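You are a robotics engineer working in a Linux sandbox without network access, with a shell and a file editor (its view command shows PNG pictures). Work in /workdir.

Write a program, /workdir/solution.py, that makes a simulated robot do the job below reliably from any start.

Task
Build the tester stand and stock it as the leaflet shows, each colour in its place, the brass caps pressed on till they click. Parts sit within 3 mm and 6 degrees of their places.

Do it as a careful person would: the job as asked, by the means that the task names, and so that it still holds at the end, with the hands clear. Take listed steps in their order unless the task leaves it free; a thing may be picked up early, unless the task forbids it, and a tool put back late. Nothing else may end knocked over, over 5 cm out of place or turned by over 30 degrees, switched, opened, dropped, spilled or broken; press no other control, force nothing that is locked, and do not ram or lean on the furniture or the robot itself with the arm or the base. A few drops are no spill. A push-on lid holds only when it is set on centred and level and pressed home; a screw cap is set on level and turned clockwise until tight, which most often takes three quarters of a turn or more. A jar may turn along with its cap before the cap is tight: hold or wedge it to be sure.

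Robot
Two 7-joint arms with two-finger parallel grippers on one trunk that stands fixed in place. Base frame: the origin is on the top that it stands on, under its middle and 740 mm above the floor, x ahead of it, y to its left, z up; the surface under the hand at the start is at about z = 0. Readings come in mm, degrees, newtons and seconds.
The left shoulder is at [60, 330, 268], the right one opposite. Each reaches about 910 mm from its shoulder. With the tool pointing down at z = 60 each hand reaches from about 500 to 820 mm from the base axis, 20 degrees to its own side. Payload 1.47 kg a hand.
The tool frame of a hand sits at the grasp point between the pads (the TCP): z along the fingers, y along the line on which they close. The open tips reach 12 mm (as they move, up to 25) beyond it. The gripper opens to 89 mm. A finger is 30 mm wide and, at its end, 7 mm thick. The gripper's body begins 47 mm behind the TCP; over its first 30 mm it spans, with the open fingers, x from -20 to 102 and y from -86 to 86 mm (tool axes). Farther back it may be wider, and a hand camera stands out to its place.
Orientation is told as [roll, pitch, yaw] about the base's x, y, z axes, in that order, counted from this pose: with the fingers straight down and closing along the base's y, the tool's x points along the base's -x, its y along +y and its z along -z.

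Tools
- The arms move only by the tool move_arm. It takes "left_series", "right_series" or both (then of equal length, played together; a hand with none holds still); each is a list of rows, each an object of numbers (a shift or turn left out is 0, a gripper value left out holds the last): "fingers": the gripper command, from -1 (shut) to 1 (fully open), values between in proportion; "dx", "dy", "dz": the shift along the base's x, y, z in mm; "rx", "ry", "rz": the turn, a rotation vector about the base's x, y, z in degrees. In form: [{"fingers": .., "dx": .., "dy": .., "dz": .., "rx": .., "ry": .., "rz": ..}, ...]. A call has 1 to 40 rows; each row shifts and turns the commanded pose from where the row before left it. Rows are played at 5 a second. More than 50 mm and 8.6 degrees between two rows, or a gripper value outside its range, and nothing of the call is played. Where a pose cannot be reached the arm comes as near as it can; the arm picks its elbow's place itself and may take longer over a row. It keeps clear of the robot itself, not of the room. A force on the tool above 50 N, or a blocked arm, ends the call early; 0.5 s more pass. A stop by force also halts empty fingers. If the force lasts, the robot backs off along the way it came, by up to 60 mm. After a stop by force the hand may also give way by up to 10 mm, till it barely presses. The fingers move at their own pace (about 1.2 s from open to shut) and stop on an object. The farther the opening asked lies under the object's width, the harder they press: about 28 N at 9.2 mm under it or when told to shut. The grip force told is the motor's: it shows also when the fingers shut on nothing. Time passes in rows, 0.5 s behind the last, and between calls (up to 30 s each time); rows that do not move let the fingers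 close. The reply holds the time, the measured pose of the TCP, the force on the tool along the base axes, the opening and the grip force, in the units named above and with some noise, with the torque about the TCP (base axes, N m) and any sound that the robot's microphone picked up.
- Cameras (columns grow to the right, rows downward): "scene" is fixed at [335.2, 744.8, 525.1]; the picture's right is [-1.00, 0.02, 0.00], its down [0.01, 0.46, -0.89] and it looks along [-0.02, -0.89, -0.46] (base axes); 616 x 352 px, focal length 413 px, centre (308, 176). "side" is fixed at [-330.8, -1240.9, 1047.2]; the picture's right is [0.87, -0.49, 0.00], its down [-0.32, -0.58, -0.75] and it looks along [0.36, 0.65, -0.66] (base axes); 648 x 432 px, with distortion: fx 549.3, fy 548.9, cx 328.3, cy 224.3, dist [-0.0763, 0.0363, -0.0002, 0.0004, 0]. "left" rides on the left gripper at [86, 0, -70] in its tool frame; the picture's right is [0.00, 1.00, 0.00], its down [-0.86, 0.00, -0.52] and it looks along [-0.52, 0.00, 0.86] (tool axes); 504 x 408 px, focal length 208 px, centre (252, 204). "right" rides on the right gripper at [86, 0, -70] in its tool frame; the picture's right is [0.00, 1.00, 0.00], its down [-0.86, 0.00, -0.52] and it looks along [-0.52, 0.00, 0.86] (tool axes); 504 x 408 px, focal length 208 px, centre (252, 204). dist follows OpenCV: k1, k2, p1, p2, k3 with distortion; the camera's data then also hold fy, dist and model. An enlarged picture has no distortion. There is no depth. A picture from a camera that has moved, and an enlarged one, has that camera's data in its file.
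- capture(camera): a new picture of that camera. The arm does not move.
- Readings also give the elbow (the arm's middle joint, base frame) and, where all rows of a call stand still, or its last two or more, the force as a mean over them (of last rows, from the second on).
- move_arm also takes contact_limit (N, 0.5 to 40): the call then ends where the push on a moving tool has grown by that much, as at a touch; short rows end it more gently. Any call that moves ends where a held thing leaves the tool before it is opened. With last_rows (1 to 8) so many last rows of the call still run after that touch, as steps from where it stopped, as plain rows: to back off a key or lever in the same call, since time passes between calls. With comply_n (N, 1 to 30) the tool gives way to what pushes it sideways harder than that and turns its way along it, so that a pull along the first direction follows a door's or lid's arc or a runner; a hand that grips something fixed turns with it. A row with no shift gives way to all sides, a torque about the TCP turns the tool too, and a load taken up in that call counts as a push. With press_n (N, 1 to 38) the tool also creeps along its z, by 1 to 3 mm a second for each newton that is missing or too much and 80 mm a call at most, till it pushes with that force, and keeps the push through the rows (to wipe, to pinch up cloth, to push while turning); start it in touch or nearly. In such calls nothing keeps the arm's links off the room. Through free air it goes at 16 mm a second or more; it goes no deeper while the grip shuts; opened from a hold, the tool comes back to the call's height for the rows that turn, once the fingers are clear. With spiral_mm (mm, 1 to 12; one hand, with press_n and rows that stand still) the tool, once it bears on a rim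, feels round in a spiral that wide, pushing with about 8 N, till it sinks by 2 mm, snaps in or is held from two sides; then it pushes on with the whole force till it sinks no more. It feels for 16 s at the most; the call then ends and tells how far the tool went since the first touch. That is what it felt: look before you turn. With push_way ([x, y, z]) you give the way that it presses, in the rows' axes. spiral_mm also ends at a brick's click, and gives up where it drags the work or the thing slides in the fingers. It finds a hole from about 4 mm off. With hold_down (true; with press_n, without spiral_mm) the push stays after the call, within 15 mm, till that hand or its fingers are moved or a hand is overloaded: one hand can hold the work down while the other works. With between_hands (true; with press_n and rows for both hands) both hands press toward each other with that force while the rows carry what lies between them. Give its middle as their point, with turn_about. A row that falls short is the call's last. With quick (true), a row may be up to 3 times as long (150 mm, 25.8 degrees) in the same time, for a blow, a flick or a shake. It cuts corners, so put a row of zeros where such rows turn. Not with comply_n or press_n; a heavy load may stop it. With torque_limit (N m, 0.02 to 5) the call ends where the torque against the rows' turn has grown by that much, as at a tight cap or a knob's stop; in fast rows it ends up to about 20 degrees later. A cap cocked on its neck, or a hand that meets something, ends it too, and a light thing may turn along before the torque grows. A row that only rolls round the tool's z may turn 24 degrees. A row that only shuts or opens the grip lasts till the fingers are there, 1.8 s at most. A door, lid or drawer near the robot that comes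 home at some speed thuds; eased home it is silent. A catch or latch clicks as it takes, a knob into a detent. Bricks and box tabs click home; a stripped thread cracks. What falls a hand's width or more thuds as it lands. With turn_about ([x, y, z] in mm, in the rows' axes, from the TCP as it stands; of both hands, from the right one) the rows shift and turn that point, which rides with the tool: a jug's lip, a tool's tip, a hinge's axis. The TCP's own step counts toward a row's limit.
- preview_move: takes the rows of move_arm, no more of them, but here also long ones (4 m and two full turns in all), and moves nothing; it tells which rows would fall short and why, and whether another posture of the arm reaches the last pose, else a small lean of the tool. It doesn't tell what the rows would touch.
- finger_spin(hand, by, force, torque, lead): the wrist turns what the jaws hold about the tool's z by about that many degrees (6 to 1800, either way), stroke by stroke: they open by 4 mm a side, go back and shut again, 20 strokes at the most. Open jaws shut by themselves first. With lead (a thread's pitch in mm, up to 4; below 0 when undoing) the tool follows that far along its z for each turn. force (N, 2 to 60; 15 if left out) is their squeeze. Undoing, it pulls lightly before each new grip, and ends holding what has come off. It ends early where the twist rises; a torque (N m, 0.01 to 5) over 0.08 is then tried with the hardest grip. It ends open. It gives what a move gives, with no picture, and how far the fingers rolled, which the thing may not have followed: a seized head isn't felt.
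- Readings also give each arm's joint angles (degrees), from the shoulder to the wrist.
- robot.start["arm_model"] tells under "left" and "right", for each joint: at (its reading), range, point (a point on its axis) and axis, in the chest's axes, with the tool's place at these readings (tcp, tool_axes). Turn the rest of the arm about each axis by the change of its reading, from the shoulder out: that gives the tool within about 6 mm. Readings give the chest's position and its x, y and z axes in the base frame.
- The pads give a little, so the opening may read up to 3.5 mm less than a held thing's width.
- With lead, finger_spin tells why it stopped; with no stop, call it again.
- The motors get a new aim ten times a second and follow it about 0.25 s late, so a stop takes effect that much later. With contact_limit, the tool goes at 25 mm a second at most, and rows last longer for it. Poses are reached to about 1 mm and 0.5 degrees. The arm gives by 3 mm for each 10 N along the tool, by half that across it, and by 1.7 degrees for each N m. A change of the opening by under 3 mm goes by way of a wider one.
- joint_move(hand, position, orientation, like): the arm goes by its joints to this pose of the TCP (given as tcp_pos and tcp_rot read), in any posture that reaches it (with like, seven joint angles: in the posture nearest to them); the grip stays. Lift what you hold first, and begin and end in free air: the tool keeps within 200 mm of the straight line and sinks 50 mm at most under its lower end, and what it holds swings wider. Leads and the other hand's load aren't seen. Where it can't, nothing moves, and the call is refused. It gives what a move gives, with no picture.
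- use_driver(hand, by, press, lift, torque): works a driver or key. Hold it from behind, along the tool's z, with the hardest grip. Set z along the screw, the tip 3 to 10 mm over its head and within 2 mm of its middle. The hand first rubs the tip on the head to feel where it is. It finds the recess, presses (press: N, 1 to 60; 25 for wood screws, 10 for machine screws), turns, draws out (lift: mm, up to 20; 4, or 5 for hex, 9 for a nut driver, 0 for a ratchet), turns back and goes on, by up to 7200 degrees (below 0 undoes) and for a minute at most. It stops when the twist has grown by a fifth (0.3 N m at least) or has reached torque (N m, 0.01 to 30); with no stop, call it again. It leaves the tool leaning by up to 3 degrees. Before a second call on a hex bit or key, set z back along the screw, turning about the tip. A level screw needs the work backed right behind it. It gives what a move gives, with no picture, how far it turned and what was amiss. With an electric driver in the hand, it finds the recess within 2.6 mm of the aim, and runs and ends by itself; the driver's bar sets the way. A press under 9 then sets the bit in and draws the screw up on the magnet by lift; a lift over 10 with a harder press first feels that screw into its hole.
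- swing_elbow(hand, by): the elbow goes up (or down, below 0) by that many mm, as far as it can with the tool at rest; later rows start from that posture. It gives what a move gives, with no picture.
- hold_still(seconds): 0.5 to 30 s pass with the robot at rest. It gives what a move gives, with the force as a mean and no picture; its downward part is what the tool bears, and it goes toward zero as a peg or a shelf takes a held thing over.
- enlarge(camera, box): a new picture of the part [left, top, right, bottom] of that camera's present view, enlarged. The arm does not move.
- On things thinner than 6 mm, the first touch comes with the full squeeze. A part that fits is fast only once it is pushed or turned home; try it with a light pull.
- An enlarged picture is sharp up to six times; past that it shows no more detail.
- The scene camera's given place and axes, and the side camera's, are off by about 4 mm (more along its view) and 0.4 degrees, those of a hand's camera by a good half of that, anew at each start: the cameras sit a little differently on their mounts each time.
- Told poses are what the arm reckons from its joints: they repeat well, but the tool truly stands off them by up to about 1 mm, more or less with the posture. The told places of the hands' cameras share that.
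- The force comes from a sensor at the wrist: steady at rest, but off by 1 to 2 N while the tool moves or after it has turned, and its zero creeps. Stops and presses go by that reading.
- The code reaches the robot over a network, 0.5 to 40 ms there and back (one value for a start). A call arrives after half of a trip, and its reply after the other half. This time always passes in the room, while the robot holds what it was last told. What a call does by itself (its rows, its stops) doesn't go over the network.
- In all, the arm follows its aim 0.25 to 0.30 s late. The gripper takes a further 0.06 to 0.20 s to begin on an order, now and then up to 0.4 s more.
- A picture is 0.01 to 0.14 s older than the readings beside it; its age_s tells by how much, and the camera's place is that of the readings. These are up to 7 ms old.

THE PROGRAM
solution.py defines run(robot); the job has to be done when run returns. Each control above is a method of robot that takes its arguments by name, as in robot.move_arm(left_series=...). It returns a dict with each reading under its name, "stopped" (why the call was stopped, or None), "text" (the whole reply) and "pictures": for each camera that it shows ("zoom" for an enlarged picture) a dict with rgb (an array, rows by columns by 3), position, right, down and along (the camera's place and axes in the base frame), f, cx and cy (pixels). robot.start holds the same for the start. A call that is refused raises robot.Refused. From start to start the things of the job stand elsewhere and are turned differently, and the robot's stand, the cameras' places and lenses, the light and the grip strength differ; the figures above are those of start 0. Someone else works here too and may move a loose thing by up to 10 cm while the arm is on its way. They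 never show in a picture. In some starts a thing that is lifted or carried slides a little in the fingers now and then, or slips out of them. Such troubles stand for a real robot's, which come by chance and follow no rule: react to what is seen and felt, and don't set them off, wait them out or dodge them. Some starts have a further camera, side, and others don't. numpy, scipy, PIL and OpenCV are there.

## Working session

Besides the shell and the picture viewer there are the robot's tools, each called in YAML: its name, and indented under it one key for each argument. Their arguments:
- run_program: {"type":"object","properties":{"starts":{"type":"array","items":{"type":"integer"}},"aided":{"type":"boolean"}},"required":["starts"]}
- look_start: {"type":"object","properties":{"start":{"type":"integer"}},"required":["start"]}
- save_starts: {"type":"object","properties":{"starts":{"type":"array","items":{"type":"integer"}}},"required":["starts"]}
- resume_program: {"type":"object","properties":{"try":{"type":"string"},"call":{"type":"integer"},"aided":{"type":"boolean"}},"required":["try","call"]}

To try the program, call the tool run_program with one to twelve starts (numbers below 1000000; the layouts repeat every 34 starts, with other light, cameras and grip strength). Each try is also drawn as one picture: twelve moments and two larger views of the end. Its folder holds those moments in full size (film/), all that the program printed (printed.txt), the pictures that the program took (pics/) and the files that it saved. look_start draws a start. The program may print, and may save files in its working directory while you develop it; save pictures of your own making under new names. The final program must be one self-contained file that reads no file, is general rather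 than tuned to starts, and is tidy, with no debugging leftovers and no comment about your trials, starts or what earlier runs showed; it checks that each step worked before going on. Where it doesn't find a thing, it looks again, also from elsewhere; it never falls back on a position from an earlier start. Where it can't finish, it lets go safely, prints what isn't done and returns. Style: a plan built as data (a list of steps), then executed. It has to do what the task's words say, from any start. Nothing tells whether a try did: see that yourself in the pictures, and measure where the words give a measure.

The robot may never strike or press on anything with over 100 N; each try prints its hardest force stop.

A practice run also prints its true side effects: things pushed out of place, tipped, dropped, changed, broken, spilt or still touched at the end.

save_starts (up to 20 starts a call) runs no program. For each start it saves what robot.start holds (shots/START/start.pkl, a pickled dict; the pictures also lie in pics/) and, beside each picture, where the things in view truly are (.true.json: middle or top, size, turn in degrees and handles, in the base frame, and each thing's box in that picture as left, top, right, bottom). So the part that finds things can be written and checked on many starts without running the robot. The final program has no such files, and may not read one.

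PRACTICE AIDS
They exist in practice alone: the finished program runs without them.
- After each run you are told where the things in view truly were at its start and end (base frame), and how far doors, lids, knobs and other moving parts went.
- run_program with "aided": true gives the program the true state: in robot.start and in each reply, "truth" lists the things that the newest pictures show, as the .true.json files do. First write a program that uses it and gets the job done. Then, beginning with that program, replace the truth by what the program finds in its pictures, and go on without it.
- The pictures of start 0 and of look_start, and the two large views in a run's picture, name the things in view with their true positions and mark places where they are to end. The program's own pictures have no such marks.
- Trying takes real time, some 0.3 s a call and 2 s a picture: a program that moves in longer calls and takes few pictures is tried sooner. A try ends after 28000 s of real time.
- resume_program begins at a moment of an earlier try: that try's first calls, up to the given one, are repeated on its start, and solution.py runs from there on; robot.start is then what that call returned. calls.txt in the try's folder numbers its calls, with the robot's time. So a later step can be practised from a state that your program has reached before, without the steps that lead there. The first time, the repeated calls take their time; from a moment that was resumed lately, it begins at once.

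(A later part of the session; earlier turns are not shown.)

```bash
cd /workdir && wc -l src/*.py && cat build.sh && cat src/a_geom.py src/b_arm.py src/c_parts.py
```

```text
   188 src/a_geom.py
   164 src/b_arm.py
   304 src/c_parts.py
   338 src/d_vision.py
   282 src/e_motion.py
   314 src/f_finding.py
   254 src/g_grasping.py
   480 src/h_building.py
    12 src/z_main.py
  2336 total
#!/bin/bash
# concatenates the sources; further files given as arguments are appended
cd /workdir
cat src/[a-z]_*.py "$@" > solution.py
cat src/[a-z]_*.py > dev/lib.py
python3 -m py_compile solution.py
"""Builds the tester stand and stocks it as its leaflet shows.

The hand cameras find every part by fitting a model of it to their pictures. A planner
picks hand, grasp and posture, each part is measured in the fingers before it goes in,
and each step is checked by sight before the next one begins. Units: mm, degrees, N.
"""
import contextlib
import itertools
import re
from collections import namedtuple

import cv2
import numpy as np
from scipy.sparse.csgraph import dijkstra
from scipy.spatial.transform import Rotation

# ---------------------------------------------------------------- poses

AHEAD, UP = np.array([1.0, 0.0, 0.0]), np.array([0.0, 0.0, 1.0])


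def pose(place=(0, 0, 0), axes=None):
    T = np.eye(4)
    T[:3, 3] = place
    if axes is not None:
        T[:3, :3] = axes
    return T


def shift(x=0.0, y=0.0, z=0.0):
    return pose((x, y, z))


def turn(x=0.0, y=0.0, z=0.0):
    """The turn given by a rotation vector in degrees."""
    return pose(axes=Rotation.from_rotvec([x, y, z], degrees=True).as_matrix())


def inverse(T):
    return pose(-T[:3, :3].T @ T[:3, 3], T[:3, :3].T)


def apply(T, points):
    """Points carried by a pose, or by each of a stack of poses."""
    moved = np.asarray(points, float) @ np.swapaxes(T[..., :3, :3], -1, -2)
    return moved + (T[:3, 3] if T.ndim == 2 else T[..., None, :3, 3])


def rotvec(axes):
    return Rotation.from_matrix(axes[:3, :3]).as_rotvec(degrees=True)


def gap(A, B):
    """Distance and angle between two poses."""
    return (np.linalg.norm(A[:3, 3] - B[:3, 3]),
            np.linalg.norm(rotvec(A[:3, :3] @ B[:3, :3].T)))


def unit(v):
    return v / (np.linalg.norm(v, axis=-1, keepdims=True) + 1e-12)


def angle(a, b):
    return np.degrees(np.arccos(np.clip(unit(a) @ unit(b), -1, 1)))


def heading(v):
    return np.degrees(np.arctan2(v[1], v[0]))


def yaw_of(T):
    """The turn about z that comes nearest to this pose's."""
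    return heading((T[0, 0] + T[1, 1], T[1, 0] - T[0, 1]))


def twisted(T, twists):
    """T moved by each twist (shift, then rotation vector) along its own axes."""
    twists = np.atleast_2d(twists)
    moves = np.tile(np.eye(4), (len(twists), 1, 1))
    moves[:, :3, :3] = Rotation.from_rotvec(twists[:, 3:], degrees=True).as_matrix()
    moves[:, :3, 3] = twists[:, :3]
    return T @ moves


def first(options):
    """The first of the options that is not None, or None."""
    return next(filter(None, options), None)


def ramp(values, low, high):
    return np.clip((values - low) / (high - low), 0, 1)


def lattice(*axes):
    return np.array(list(itertools.product(*axes)), float)


def span(half, step):
    n = int(round(half / step))
    return np.arange(-n, n + 1) * step


# ---------------------------------------------------------------- solids

Solid = namedtuple("Solid", "pose half round")


def block(size, middle=(0, 0, 0)):
    return Solid(shift(*middle), np.array(size) / 2.0, False)


def rod(diameter, low, high):
    half = np.array([diameter, diameter, high - low]) / 2.0
    return Solid(shift(z=(low + high) / 2.0), half, True)


def placed(T, solids):
    return [s._replace(pose=T @ s.pose) for s in solids]


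def solid_distance(solid, points):
    local = np.abs((points - solid.pose[:3, 3]) @ solid.pose[:3, :3])
    if solid.round:
        out = np.stack([np.hypot(local[..., 0], local[..., 1]), local[..., 2]], -1) - solid.half[1:]
    else:
        out = local - solid.half
    return np.linalg.norm(np.maximum(out, 0), axis=-1) + np.minimum(out.max(-1), 0)


def room(balls, solids, far=60.0):
    """Least distance between each set of balls (..., n, 4) and the solids, up to `far`."""
    flat = balls.reshape(-1, 4)
    best = np.full(len(flat), far)
    reach = flat[:, 3] + far
    for solid in solids:
        extent = np.abs(solid.pose[:3, :3]) @ solid.half
        near = np.flatnonzero(np.abs(flat[:, 2] - solid.pose[2, 3]) < extent[2] + reach)
        for k in (1, 0):
            near = near[np.abs(flat[near, k] - solid.pose[k, 3]) < extent[k] + reach[near]]
        if len(near):
            found = solid_distance(solid, flat[near, :3]) - flat[near, 3]
            best[near] = np.minimum(best[near], found)
    return best.reshape(balls.shape[:-1]).min(-1)


def ball_room(a, b):
    """Least distance between two sets of balls, for each of a stack."""
    squares = ((a[..., :3] ** 2).sum(-1)[..., :, None] + (b[..., :3] ** 2).sum(-1)[..., None, :]
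               - 2 * a[..., :3] @ np.swapaxes(b[..., :3], -1, -2))
    apart = np.sqrt(np.maximum(squares, 0)) - a[..., :, None, 3] - b[..., None, :, 3]
    return apart.min((-1, -2))


def carried(T, balls):
    centres = apply(T, balls[:, :3])
    return np.concatenate([centres, np.broadcast_to(balls[:, 3:], centres.shape[:-1] + (1,))], -1)


def balls_of(solids, step=16.0):
    """Balls that stand in for the solids in a test for collisions."""
    out = []
    for s in solids:
        radius = min(s.half.min(), 15.0 if s.round else 5.0)
        inner = s.half - radius
        axes = [np.linspace(-h, h, int(np.ceil(2 * h / step)) + 1) for h in inner]
        centres = lattice(*axes)
        if s.round:
            centres[:, :2] = unit(centres[:, :2]) * inner[0]
        out.append(np.c_[apply(s.pose, centres), np.full(len(centres), radius)])
    return np.vstack(out)


def entry(eye, ways, solid, slack=0.0):
    """Where each ray from the eye enters the solid, in lengths of its way; inf if it misses."""
    start = (eye - solid.pose[:3, 3]) @ solid.pose[:3, :3]
    way = ways @ solid.pose[:3, :3] + 1e-9
    half = solid.half - slack
    a, b = (-half - start) / way, (half - start) / way
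    enter, leave = np.minimum(a, b), np.maximum(a, b)
    if solid.round:
        square = way[..., 0] ** 2 + way[..., 1] ** 2
        middle = -(way[..., :2] @ start[:2]) / square
        root = np.sqrt(np.maximum(middle ** 2 - (start[:2] @ start[:2] - half[0] ** 2) / square, 0))
        enter[..., 0], leave[..., 0] = middle - root, middle + root
    enter = np.maximum(np.maximum(enter[..., 0], enter[..., 1]), np.maximum(enter[..., 2], 0))
    return np.where(enter < np.minimum(np.minimum(leave[..., 0], leave[..., 1]), leave[..., 2]), enter, np.inf)


# ---------------------------------------------------------------- the robot's body

HANDS = ("left", "right")
SIDE = {"left": 1.0, "right": -1.0}
SHOULDER = {hand: np.array([60.0, 330.0 * SIDE[hand], 267.9]) for hand in HANDS}
SENSE = {"left": np.array([-1.0, 1, -1, 1, -1, 1, -1]), "right": np.ones(7)}
LIMITS = np.array([[-175, 175], [-116, 118], [-175, 175], [-3, 181],
                   [-175, 175], [8, 178], [-175, 175]], float)
UPPER_ARM, FOREARM, WRIST = np.array([[52.5, 0, 293], [-77.5, 0, 342.5], [-76, 0, 246.8]])
FLANGE = np.diag([-1.0, -1.0, 1.0])
DOWN = pose(axes=np.diag([-1.0, 1.0, -1.0]))
CAMERA_TILT = 31.1
MOUNT = shift(85.6, 0, -70.4) @ turn(y=-CAMERA_TILT) @ turn(z=90)
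OPEN = 88.8
PARKED = np.array([-30.0, -10, 0, 65, 0, 80, 0])

# The camera mast, the feet of the arms and the table top.
MAST = [rod(92, 0, 88), block((180, 52, 16), (-17, 0, 92)), block((130, 100, 150), (-135, 0, 780)),
        *placed(shift(-3, 0, 95) @ turn(y=-15), [rod(38, 0, 640)])]
FEET = [solid for hand in HANDS for solid in placed(
    shift(*SHOULDER[hand][:2]), [rod(130, 0, 12), block((50, 60, 50), (-65, 0, 35))])]
TABLE = block((4000, 4000, 200), (0, 0, -100))

# Balls (x, y, z, radius) that fill the links of the right arm; the left is its mirror image.
LINK_BALLS = [np.array(link, float) for link in (
    [(0, 0, -235, 52), (0, 0, -175, 48), (0, 0, -115, 48), (0, 0, -55, 48), (0, 0, 0, 48)],
    [(0, 65, 0, 48), (0, 68, 55, 48), (0, 65, 110, 50), (0, 0, 110, 50), (0, 0, 175, 48)],
    [(-40, 0, -70, 46), (0, 10, 0, 46)],
    [(0, -50, 0, 46), (-40, -55, 45, 44), (-77, -30, 80, 46), (-77, 0, 110, 44), (-77, 0, 170, 44)],
    [(0, 0, -130, 42), (0, -30, -80, 38), (0, -60, -35, 35), (0, -55, 0, 40)],
    [(0, 0, 0, 44), (-40, 0, 0, 44), (-76, 0, -15, 42), (-76, 0, 45, 40), (-76, 0, 85, 38)])]
PALM_BALLS = np.array(
    [(x, y, -57, 11) for x in (-11, 5, 21) for y in (-40, -20, 0, 20, 40)]
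    + [(x, y, z, r) for x, z, r in ((5, -78, 28), (3, -104, 32), (0, -132, 36)) for y in (-25, 0, 25)]
    + [(-44, 0, -96, 18)] + [(-57, y, z, 8) for y in (-15, 0, 15) for z in (-84, -99, -114)]
    + [(50, 0, -113, 8), (68, 0, -102, 8), (92, -8, -83, 20), (92, 8, -83, 20)], float)


def tip_reach(width):
    """How far the finger tips reach beyond the TCP at this opening."""
    return np.sqrt(54.73 ** 2 - (width / 2 - 9.4) ** 2) - 30.04


def knuckle(width):
    """y and z of the outermost point of a finger's linkage."""
    return 46 + 0.37 * width, -41 - 0.3 * width


def finger_balls(width):
    tip, (y, z) = tip_reach(width), knuckle(width)
    inner = width / 2
    one = [(x, inner + 3, tip - back, 3) for x in (-12.5, -4, 4, 12.5) for back in (3, 12, 24, 37)]
    one += [(x, inner + 8, tip - back, 5) for x in (-4, 4) for back in (15, 25, 35)]
    one += [(x, inner + 10, tip - 46, 8) for x in (-7, 7)]
    one += [(0, (inner + 14 + y) / 2, (tip - 46 + z) / 2, 9), (0, y, z, 9)]
    one = np.array(one, float)
    return np.vstack([one, one * [1, -1, 1, 1]])


def hand_balls(width):
    return np.vstack([finger_balls(width), PALM_BALLS])


def hand_solids(width):
    """The parts of a hand that hide things from its own camera, with a little to spare."""
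    tip, (y, z) = tip_reach(width), knuckle(width)
    out = [block((64, 104, 105), (1, 0, -98))]
    for s in (-1, 1):
        start, end = np.array([0, s * (width / 2 + 11), tip - 46]), np.array([0, s * y, z])
        slope = np.degrees(np.arctan2(end[2] - start[2], end[1] - start[1]))
        link = block((18, np.linalg.norm(end - start) + 18, 24))
        out += [block((33.5, 8, 44), (0, s * (width / 2 + 3), tip - 20.6)),
                block((19, 9, 36), (0, s * (width / 2 + 10), tip - 26)),
                block((31, 20, 36), (0, s * (width / 2 + 10), tip - 55)),
                link._replace(pose=pose((start + end) / 2) @ turn(x=slope))]
    return out


def _about(axis, radians):
    c, s = np.cos(radians), np.sin(radians)
    i, j = (0, 1) if axis == 2 else (2, 0)
    R = np.zeros(np.shape(radians) + (3, 3))
    R[..., axis, axis] = 1
    R[..., i, i], R[..., i, j], R[..., j, i], R[..., j, j] = c, -s, s, c
    return R


def link_poses(hand, joints):
    """Poses of the six links and of the tool, for one posture or a stack of them."""
    radians = np.radians(np.asarray(joints, float) * SENSE[hand])
    steps = {2: UPPER_ARM, 5: WRIST, 3: FOREARM}
    axes, place, out = np.eye(3), SHOULDER[hand], []
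    for k in range(7):
        axes = axes @ _about(1 if k % 2 else 2, radians[..., k])
        if k - 1 in (3, 5):
            place = place + out[-1][..., :3, :3] @ steps[k - 1]
        elif k == 2:
            place = place + axes @ steps[k]
        T = np.zeros(radians.shape[:-1] + (4, 4))
        T[..., :3, :3], T[..., :3, 3], T[..., 3, 3] = axes @ FLANGE if k == 6 else axes, place, 1
        out.append(T)
    return out


def link_balls(hand, links):
    return [carried(T, balls * [1, -SIDE[hand], 1, 1]) for T, balls in zip(links, LINK_BALLS)]


def postures(hand, tool, step=4.0):
    """The postures that put the tool at this pose, one set for each value of the last joint."""
    last = np.radians(span(172, step))
    sixth = tool[:3, :3] @ FLANGE @ _about(2, -last)
    line = tool[:3, 3] - sixth @ WRIST - SHOULDER[hand]
    upper, fore = np.linalg.norm(UPPER_ARM), np.linalg.norm(FOREARM)
    bend = ((line ** 2).sum(1) - upper ** 2 - fore ** 2) / (2 * upper * fore)
    fourth = (np.arccos(np.clip(bend, -1, 1)) + np.arctan2(UPPER_ARM[0], UPPER_ARM[2])
              - np.arctan2(FOREARM[0], FOREARM[2]))
    folded = UPPER_ARM + _about(1, fourth) @ FOREARM
    slant = np.arctan2(folded[:, 0], folded[:, 2])
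    along = unit(line)
    share = (along * sixth[:, :, 1]).sum(1)
    normal = unit(sixth[:, :, 1] - share[:, None] * along)
    cosine = -share / (np.tan(fourth - slant) * np.sqrt(1 - share ** 2 + 1e-12))
    valid = (np.abs(bend) < 1) & (np.abs(cosine) < 1)
    sine = np.sqrt(np.clip(1 - cosine ** 2, 0, 1))
    out = []
    for swivel in (1, -1):
        across = cosine[:, None] * normal + swivel * sine[:, None] * np.cross(along, normal)
        third = np.stack([across, np.cross(along, across), along], -1) @ _about(1, -slant)
        rest = np.swapaxes(third @ _about(1, fourth), 1, 2) @ sixth
        for s in (1, -1):
            out.append(np.stack([
                np.arctan2(s * third[:, 1, 2], s * third[:, 0, 2]),
                s * np.arccos(np.clip(third[:, 2, 2], -1, 1)),
                np.arctan2(s * third[:, 2, 1], -s * third[:, 2, 0]), fourth,
                np.arctan2(-rest[:, 0, 1], rest[:, 1, 1]),
                np.arctan2(-rest[:, 2, 0], rest[:, 2, 2]), last], 1)[valid])
    joints = np.degrees(np.vstack(out)) * SENSE[hand]
    return joints[joint_slack(joints) > 1.5]


def joint_slack(joints):
    return np.minimum(joints - LIMITS[:, 0], LIMITS[:, 1] - joints).min(-1)


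def self_room(links, tool_balls):
    """Room between the far end of an arm and its own column and upper arm."""
    column = np.concatenate(links[:2], -2)
    return np.minimum(ball_room(np.concatenate([links[4], links[5], tool_balls], -2), column),
                      ball_room(tool_balls, np.concatenate([links[2], links[3]], -2)))


def strain(hand, joints):
    """How awkward postures are: elbow low or aside, joints near their ends, arm stretched."""
    links = link_poses(hand, joints)
    elbow, wrist = (links[k][..., :3, 3] - SHOULDER[hand] for k in (2, 4))
    aside = np.abs((elbow * unit(np.cross(wrist, UP))).sum(-1))
    ends = np.minimum(joints - LIMITS[:, 0], LIMITS[:, 1] - joints)
    return (aside / 120 + np.maximum(60 - elbow[..., 2], 0) / 40
            + (np.maximum(14 - ends, 0) ** 2).sum(-1) / 50
            + (np.abs(joints[..., [0, 2, 4]]) ** 2).sum(-1) / 150 ** 2
            + np.maximum(np.linalg.norm(wrist, axis=-1) - 600, 0) ** 2 / 500)


# ---------------------------------------------------------------- the parts
# A part's frame has z up from the middle of its foot and x along its length. An edge sample
# is a point, a direction and the normals of the two faces that meet there; a paint sample
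# is a point and a normal, filed under a tint ("own" stands for the colour of the thing).


def segment(a, b, one_face, other_face, step):
    a, b = np.array(a, float), np.array(b, float)
    count = max(1, round(np.linalg.norm(b - a) / step))
    return [(a + (b - a) * (k + 0.5) / count, unit(b - a), one_face, other_face) for k in range(count)]


def prism(outline, thickness, step):
    """The edges of an outline (x, z; anticlockwise from the front) drawn out along y."""
    corners = np.array([(x, 0, z) for x, z in outline], float)
    ahead = np.roll(corners, -1, 0)
    normals, half = unit(np.cross(ahead - corners, [0, -1, 0])), np.array([0, thickness / 2, 0])
    out = []
    for k, (a, b) in enumerate(zip(corners, ahead)):
        out += segment(a - half, a + half, normals[k - 1], normals[k], step)
        for face in (half, -half):
            out += segment(a + face, b + face, normals[k], unit(face), step)
    return out


def slab(length, thickness, low, high, step):
    x = length / 2
    return prism([(-x, low), (x, low), (x, high), (-x, high)], thickness, step)


def spun(edges, *yaws):
    return [np.array(edge) @ turn(z=yaw)[:3, :3].T for yaw in yaws for edge in edges]


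def mirrored(half):
    return half + [(-x, z) for x, z in half[::-1]]


def slot(x, y, z, length, width, step, normal=UP):
    corners = [(x + i * length / 2, y + j * width / 2, z) for i, j in ((1, 1), (-1, 1), (-1, -1), (1, -1))]
    return [e for k in range(4) for e in segment(corners[k - 1], corners[k], normal, normal, step)]


def spokes(count):
    angles = np.arange(count) * 2 * np.pi / count
    return np.c_[np.cos(angles), np.sin(angles), np.zeros(count)]


def ring(radius, z, step, x=0.0, y=0.0, faces=(90, 90)):
    """A level circle; `faces` tells how far the normals that meet there point upward."""
    return [((x, y, z) + radius * out, np.cross(UP, out),
             *(np.cos(rise) * out + np.sin(rise) * UP for rise in np.radians(faces)))
            for out in spokes(round(2 * np.pi * radius / step))]


def flank(profile, step):
    """Samples (radius, z, normal's radial and upward part) along a turned profile."""
    return [(p[0], p[2], way[2], -way[0]) for (r0, z0), (r1, z1) in profile
            for p, way, _, _ in segment((r0, 0, z0), (r1, 0, z1), UP, UP, step)]


def wire(solid):
    """Short strokes (n, 2, 3) along the edges of a solid."""
    x, y, z = solid.half
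    edges = np.array(ring(x, -z, 5) + ring(x, z, 5) if solid.round else slab(2 * x, 2 * y, -z, z, 5))
    return apply(solid.pose, edges[:, :1] + edges[:, 1:2] * [[-2.6], [2.6]])


def patch(xs, ys, zs, normal):
    return [(point, normal) for point in lattice(xs, ys, zs)]


def band(radius, heights, count=8):
    return [(radius * out + z * UP, out) for out in spokes(count) for z in heights]


def both_faces(xs, thickness, zs):
    return [p for s in (1, -1) for p in patch(xs, [s * thickness / 2], zs, (0, s, 0))]


# The jaws close along the part's y (across = 0) or x (across = 90) on `width`, `x` from its
# middle. The fingers go down to the height `tip`; slanted, they go `reach` past the middle.
Grip = namedtuple("Grip", "across width x tip reach cost")


class Kind:
    """The shape, the look and the handling of one kind of thing."""

    def __init__(self, name, solids, edges, paint, flanks=(), turns=(0, 180), lying=(), grips=(), holes=()):
        self.name, self.solids, self.holes, self.turns, self.grips = name, solids, holes, turns, grips
        self.strokes = np.vstack([wire(solid) for solid in (*solids, *holes)])
        self.edges, self.flanks = np.array(edges, float), np.array(flanks, float).reshape(-1, 4)
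        self.paint = {tint: np.array(samples, float) for tint, samples in paint.items()}
        self.round = bool(len(flanks))
        self.corners = np.vstack([apply(s.pose, s.half * (
            np.vstack([spokes(12) + UP, spokes(12) - UP]) if s.round else lattice(*[(-1, 1)] * 3)))
            for s in solids])
        self.middle = (self.corners.min(0) + self.corners.max(0)) / 2
        self.radius = np.linalg.norm(self.corners - self.middle, axis=1).max()
        self.rests = [np.eye(4)] + [turn(*way) for way in lying]
        self.flip = pose(self.middle) @ turn(y=180) @ pose(-self.middle)
        self.balls = balls_of(solids, 16 if grips else 100)

    def depth(self, points):
        """How deep each point (in the part's frame) lies in its material; below 0 outside."""
        inside = -np.min([solid_distance(solid, points) for solid in self.solids], 0)
        for hole in self.holes:
            inside = np.minimum(inside, solid_distance(hole, points))
        return inside

    def outline(self, eyes, skip=1):
        """Edge points and directions for each eye (in the part's frame), and which face it."""
        points, ways, *normals = np.swapaxes(self.edges[::skip], 0, 1)
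        facing = np.maximum(*(eyes @ n.T - (n * points).sum(1) for n in normals)) > 0
        points, ways = (np.broadcast_to(a, (len(eyes),) + a.shape) for a in (points, ways))
        radius, z, outward, upward = self.flanks[::skip].T
        cosine = ((radius - upward * (eyes[:, 2:] - z) / outward)
                  / (np.hypot(eyes[:, :1], eyes[:, 1:2]) + 1e-6))
        for side in (1, -1) if self.round else ():
            around = np.arctan2(eyes[:, 1:2], eyes[:, :1]) + side * np.arccos(np.clip(cosine, -1, 1))
            c, s = np.cos(around), np.sin(around)
            points = np.hstack([points, np.stack([radius * c, radius * s, z + 0 * c], -1)])
            ways = np.hstack([ways, np.stack([-upward * c, -upward * s, outward + 0 * c], -1)])
            facing = np.hstack([facing, np.abs(cosine) < 0.9])
        return points, ways, facing


COLUMNS = (-93, -31, 31, 93)
COLOURS = ("purple", "pink", "green", "yellow")
ON_SIDE, ON_END, UPSIDE_DOWN = (90, 0, 0), (0, 90, 0), (180, 0, 0)

BASE = Kind(
    "base", [block((300, 172, 26), (0, 0, 13))],
    slot(0, 0, 26, 300, 172, 6)
    + [e for x in COLUMNS for e in ring(20.65, 26, 4, x, -32) + slot(x, -72, 26, 43.2, 5.3, 4)]
    + [e for s in (1, -1) for e in slot(132 * s, 26, 26, 13, 51, 4) + slot(110 * s, 70, 26, 17, 17, 4)],
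    {"wood": patch((-140, -62, 0, 62, 140), (-60, 10, 78), [26], UP)},
    turns=(0,),
    holes=[s for x in COLUMNS for s in (*placed(shift(x, -32), [rod(41.3, 10, 26)]), block((43, 5, 16), (x, -72, 18)))]
    + [s for k in (1, -1) for s in (block((13, 51, 16), (132 * k, 26, 18)), block((17, 17, 16), (110 * k, 70, 18)))])
CHEEK = Kind(
    "cheek", [block((50, 12, 60), (0, 0, 30)), block((22, 12, 20), (0, 0, 70))],
    prism(mirrored([(25, 1.5), (25, 60), (11, 60), (11, 78.9)]), 12, 2.5) + slot(0, 0, 80.1, 19.8, 9.8, 2.5),
    {"wood": both_faces((-18, 0, 18), 12, (20, 50)) + patch((-18, 18), [0], [60], UP)},
    lying=[ON_SIDE, ON_END], grips=[Grip(90, 50, 0, 30, 4.5, 0), Grip(0, 12, 0, 40, 16, 1.5)])
SHELF = Kind(
    "shelf", [block((290, 50, 20), (0, 0, 10))],
    slot(0, 0, 20, 290, 50, 5) + slab(290, 50, 0, 20, 14)
    + [e for x in COLUMNS for e in ring(15.5, 20, 3.5, x)]
    + [e for s in (1, -1) for z, normal in ((20, UP), (0, -UP)) for e in slot(132 * s, 0, z, 13, 23, 3, normal)],
    {"wood": [p for z, normal in ((20, UP), (0, -UP)) for p in patch((-118, -62, 0, 62, 118), (-18, 0, 18), [z], normal)]
     + both_faces((-100, 0, 100), 50, [10])},
    lying=[ON_END, ON_SIDE, UPSIDE_DOWN], grips=[Grip(0, 50, x, 3, 16, abs(x) / 40) for x in (0, -62, 62)],
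    holes=[s for x in COLUMNS for s in placed(shift(x), [rod(31, 5, 20)])] + [block((13, 23, 20), (x, 0, 10)) for x in (-132, 132)])
BOTTLE = Kind(
    "serum bottle", [rod(30, 0, 57), rod(20, 57, 79), rod(9.4, 79, 96)],
    ring(15, 2.4, 3, faces=(-90, 0)) + ring(15.1, 17.3, 3, faces=(0, 0)) + ring(15.2, 50, 3, faces=(0, 0))
    + ring(9.6, 77.9, 2.5, faces=(30, 90)) + ring(4.6, 93.3, 2.5, faces=(10, 60)),
    {"own": band(15, (20, 47)), "dark": band(10, (66, 75), 5) + patch((-6, 6), (-6, 6), [79], UP)
     + patch([0], [0], (90, 94), UP)},
    flank([((15.1, 3), (15.1, 54)), ((10.5, 64), (10.5, 77)), ((4.95, 80), (4.95, 92))], 3),
    turns=range(0, 360, 10), lying=[ON_SIDE],
    grips=[Grip(0, 30, 0, 32, 12, 0), Grip(0, 30, 0, 20, 12, 0.3), Grip(0, 30, 0, 30, 5, 1), Grip(0, 20.5, 0, 62, 6, 2)])
JAR = Kind(
    "cream jar", [rod(40, 0, 40)],
    ring(20, 2.2, 3.5, faces=(-90, 0)) + ring(20.1, 15.1, 3, faces=(0, 0))
    + ring(20.2, 38.8, 3, faces=(0, 45)) + ring(18.8, 40.3, 2.5, faces=(45, 90)),
    {"own": band(20, (26, 35), 10) + patch((-12, 0, 12), (-12, 0, 12), [40], UP)},
    flank([((20.1, 3), (20.1, 38))], 3),
    turns=range(0, 360, 10), lying=[ON_SIDE, UPSIDE_DOWN],
    grips=[Grip(0, 40, 0, 20, 17, 0), Grip(0, 40, 0, 27, 6, 0.7)])
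PLATE = Kind(
    "name plate", [block((42, 4, 34), (0, 0, 17))], slab(42, 4, 1.2, 34, 2),
    {"own": both_faces(span(14, 4.7), 4, (6, 9, 12)) + both_faces((-17, 0, 17), 4, (18, 31.5))
     + patch((-15, -5, 5, 15), [0], [34], UP)
     + [p for s in (1, -1) for p in patch([21 * s], [0], (4, 12, 20, 28), (s, 0, 0))]},
    lying=[ON_SIDE], grips=[Grip(90, 42, 0, 18.5, 1, 0), Grip(0, 4, 0, 17.5, 16, 3)])
POST = Kind(
    "forked post",
    [block((16, 16, 170), (0, 0, 85))] + [block((16, 5.4, 52), (0, y, 196)) for y in (-5.3, 5.3)],
    spun(prism(mirrored([(8, 1.5), (8, 221.6), (2.5, 221.6), (2.5, 170)]), 16, 3), 90),
    {"brown": band(8, (40, 90, 140, 165), 4)},
    lying=[ON_SIDE, ON_END],
    grips=[Grip(across, 16, 0, tip, 6.5, cost) for across in (0, 90) for tip, cost in ((170, 0), (115, 0.5))])
SIGN = Kind(
    "header sign", [block((256, 4, 38), (0, 0, 33)), block((202, 4, 14), (0, 0, 7))],
    prism(mirrored([(101, 1.2), (101, 15.2), (128, 15.2), (128, 52)]), 4, 3),
    {"green": both_faces((-115, -90, -70, 70, 90, 115), 4, (25, 45)) + patch(span(100, 40), [0], [52], UP)},
    lying=[ON_SIDE], grips=[Grip(0, 4, -36, 22, 16, 0), Grip(0, 4, 0, 22, 16, 1)])
CAP = Kind(
    "brass cap", [block((23.2, 23.2, 13), (0, 0, 6.5))],
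    spun([e for x, z, face in ((11.45, 0.25, -UP), (11.45, 10.6, AHEAD), (11.05, 12.85, UP))
          for e in segment((x, -x, z), (x, x, z), AHEAD, face, 2.5)]
         + segment((11.45, 11.45, 0), (11.45, 11.45, 10.6), AHEAD, np.cross(UP, AHEAD), 2.5), 0, 90, 180, 270)
    + slot(0, 0, 0, 17.6, 17.6, 1.2, -UP),
    {"brass": [p for z, normal in ((13, UP), (0, -UP)) for p in patch((-7, 0, 7), (-7, 0, 7), [z], normal)]
     + band(11.6, [6], 4)},
    turns=range(0, 360, 90), lying=[ON_SIDE, UPSIDE_DOWN], grips=[Grip(0, 23.2, 0, 2.5, 9.5, 0)])

# Where the rack holds its parts, and the size of each holder.
RACK_PLACES = ([(CHEEK, shift(x, 30, 9), (60, 21, 8)) for x in (-105, -20)]
               + [(PLATE, shift(x, 88, 9) @ turn(z=90), (52, 13, 8)) for x in (-120, -65, -10, 45)]
               + [(POST, shift(115, y, 9) @ turn(z=90), (26, 26, 24)) for y in (85, 30)]
               + [(SIGN, shift(0, -25, 9), (212, 13, 10))])
RACK = Kind(
    "rack", [block((300, 240, 9), (0, 0, 4.5))]
    + [s for _, T, size in RACK_PLACES for s in placed(T, [block(size, (0, 0, size[2] / 2))])],
    slot(0, 0, 9, 300, 240, 6),
    {"wood": patch(span(130, 65), (-100, -60, 0, 65), [9], UP),
     "green": [(point + (0, -25, 9), normal) for point, normal in SIGN.paint["green"]]},
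    turns=(0,),
    holes=[s for _, T, (x, y, z) in RACK_PLACES for s in placed(T, [block((x - 8, y - 8, z), (0, 0, z / 2))])])
BOARD = Kind("board", [block((250, 230, 9), (0, 0, 4.5))], slot(0, 0, 9, 250, 230, 6),
             {"wood": patch(span(110, 55), span(100, 50), [9], UP)})

# The leaflet leans back; its plan view shows the colours of the four columns as discs.
PAGE = turn(x=55)
PAGE_RULES = [((-210, 0), (210, 0)), ((-210, 0), (-210, 297)), ((210, 0), (210, 297))]
DISCS = apply(PAGE, [(x, 29, 4) for x in (88, 113, 138, 163)])
LEAFLET = Kind(
    "leaflet", placed(PAGE, [block((424, 295, 8), (0, 150.3, 0))]) + [block((424, 110, 130), (0, 150, 65))],
    [np.array(e) @ PAGE[:3, :3].T for e in slot(127, 41, 4, 121, 64, 5) + [
        e for a, b in PAGE_RULES for e in segment((*a, 4), (*b, 4), UP, UP, 10)]],
    {"wood": np.array(patch((73, 100, 125, 150, 178), (18, 41, 60), [4], UP)) @ PAGE[:3, :3].T}, turns=(0,))


class Socket:
    """A hole that holds a part of one kind; `seat` is that part's pose on the holder."""

    def __init__(self, kind, holder, seat):
        self.kind, self.holder, self.seat = kind, holder, seat

    def pose(self):
        return None if self.holder.pose is None else self.holder.pose @ self.seat


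class Thing:
    """One thing on the table.

    `pose` is None while its place is not known; `misses` are the tool's poses in vain tries to take it.
    """

    def __init__(self, kind, colour=None):
        self.kind, self.colour = kind, colour
        self.pose = self.socket = self.lost_at = None
        self.doubtful, self.misses = False, []

    def __str__(self):
        return f"{self.colour} {self.kind.name}" if self.colour else self.kind.name

    def hue(self):
        return self.colour or next(iter(self.kind.paint)).replace("brass", "yellow")

    def solids(self):
        return placed(self.pose, self.kind.solids)

    def middle(self):
        return apply(self.pose, self.kind.middle)

    def corners(self):
        return apply(self.pose, self.kind.corners)

    def upright(self):
        return angle(self.pose[:3, 2], UP) < 10

    def lose(self):
        self.lost_at = self.middle() if self.lost_at is None else self.lost_at
        self.pose, self.socket, self.doubtful = None, None, True


def matched(kind, T, like):
    """Of the poses in which the part looks as it does at T, the one nearest to `like`."""
    twist, step = yaw_of(inverse(T) @ like), 360 / len(kind.turns)
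    return T @ turn(z=twist if kind.round else step * round(twist / step))


def lowest(kind, poses):
    return (poses[..., 2, :3] @ kind.corners.T).min(-1) + poses[..., 2, 3]


def alike(kind, T):
    """All poses in which the part looks as it does at T."""
    if kind.round and abs(T[2, 2]) < 0.999:
        level = unit(np.cross(UP, T[:3, 2]))
        T = pose(T[:3, 3], np.c_[np.cross(level, T[:3, 2]), level, T[:3, 2]])
    return [T @ turn(z=twist) for twist in kind.turns]


def laid(kind, rest):
    """The pose in which the part lies as `rest` says, with its middle over the origin."""
    return pose([*-apply(rest, kind.middle)[:2], -lowest(kind, rest)]) @ rest


def rest_of(kind, T):
    """The nearest attitude in which the part lies on one of its six sides."""
    sides = [turn(*way) for way in ((0, 0, 0), (180, 0, 0), (90, 0, 0), (-90, 0, 0), (0, 90, 0), (0, -90, 0))]
    return max(sides, key=lambda rest: rest[2, :3] @ alike(kind, T)[0][2, :3])


def lies_flat(kind, T):
    """Whether the part is a thin one that lies on its face."""
    return kind.solids[0].half[1] < 3 and abs(T[2, 1]) > 0.7
```

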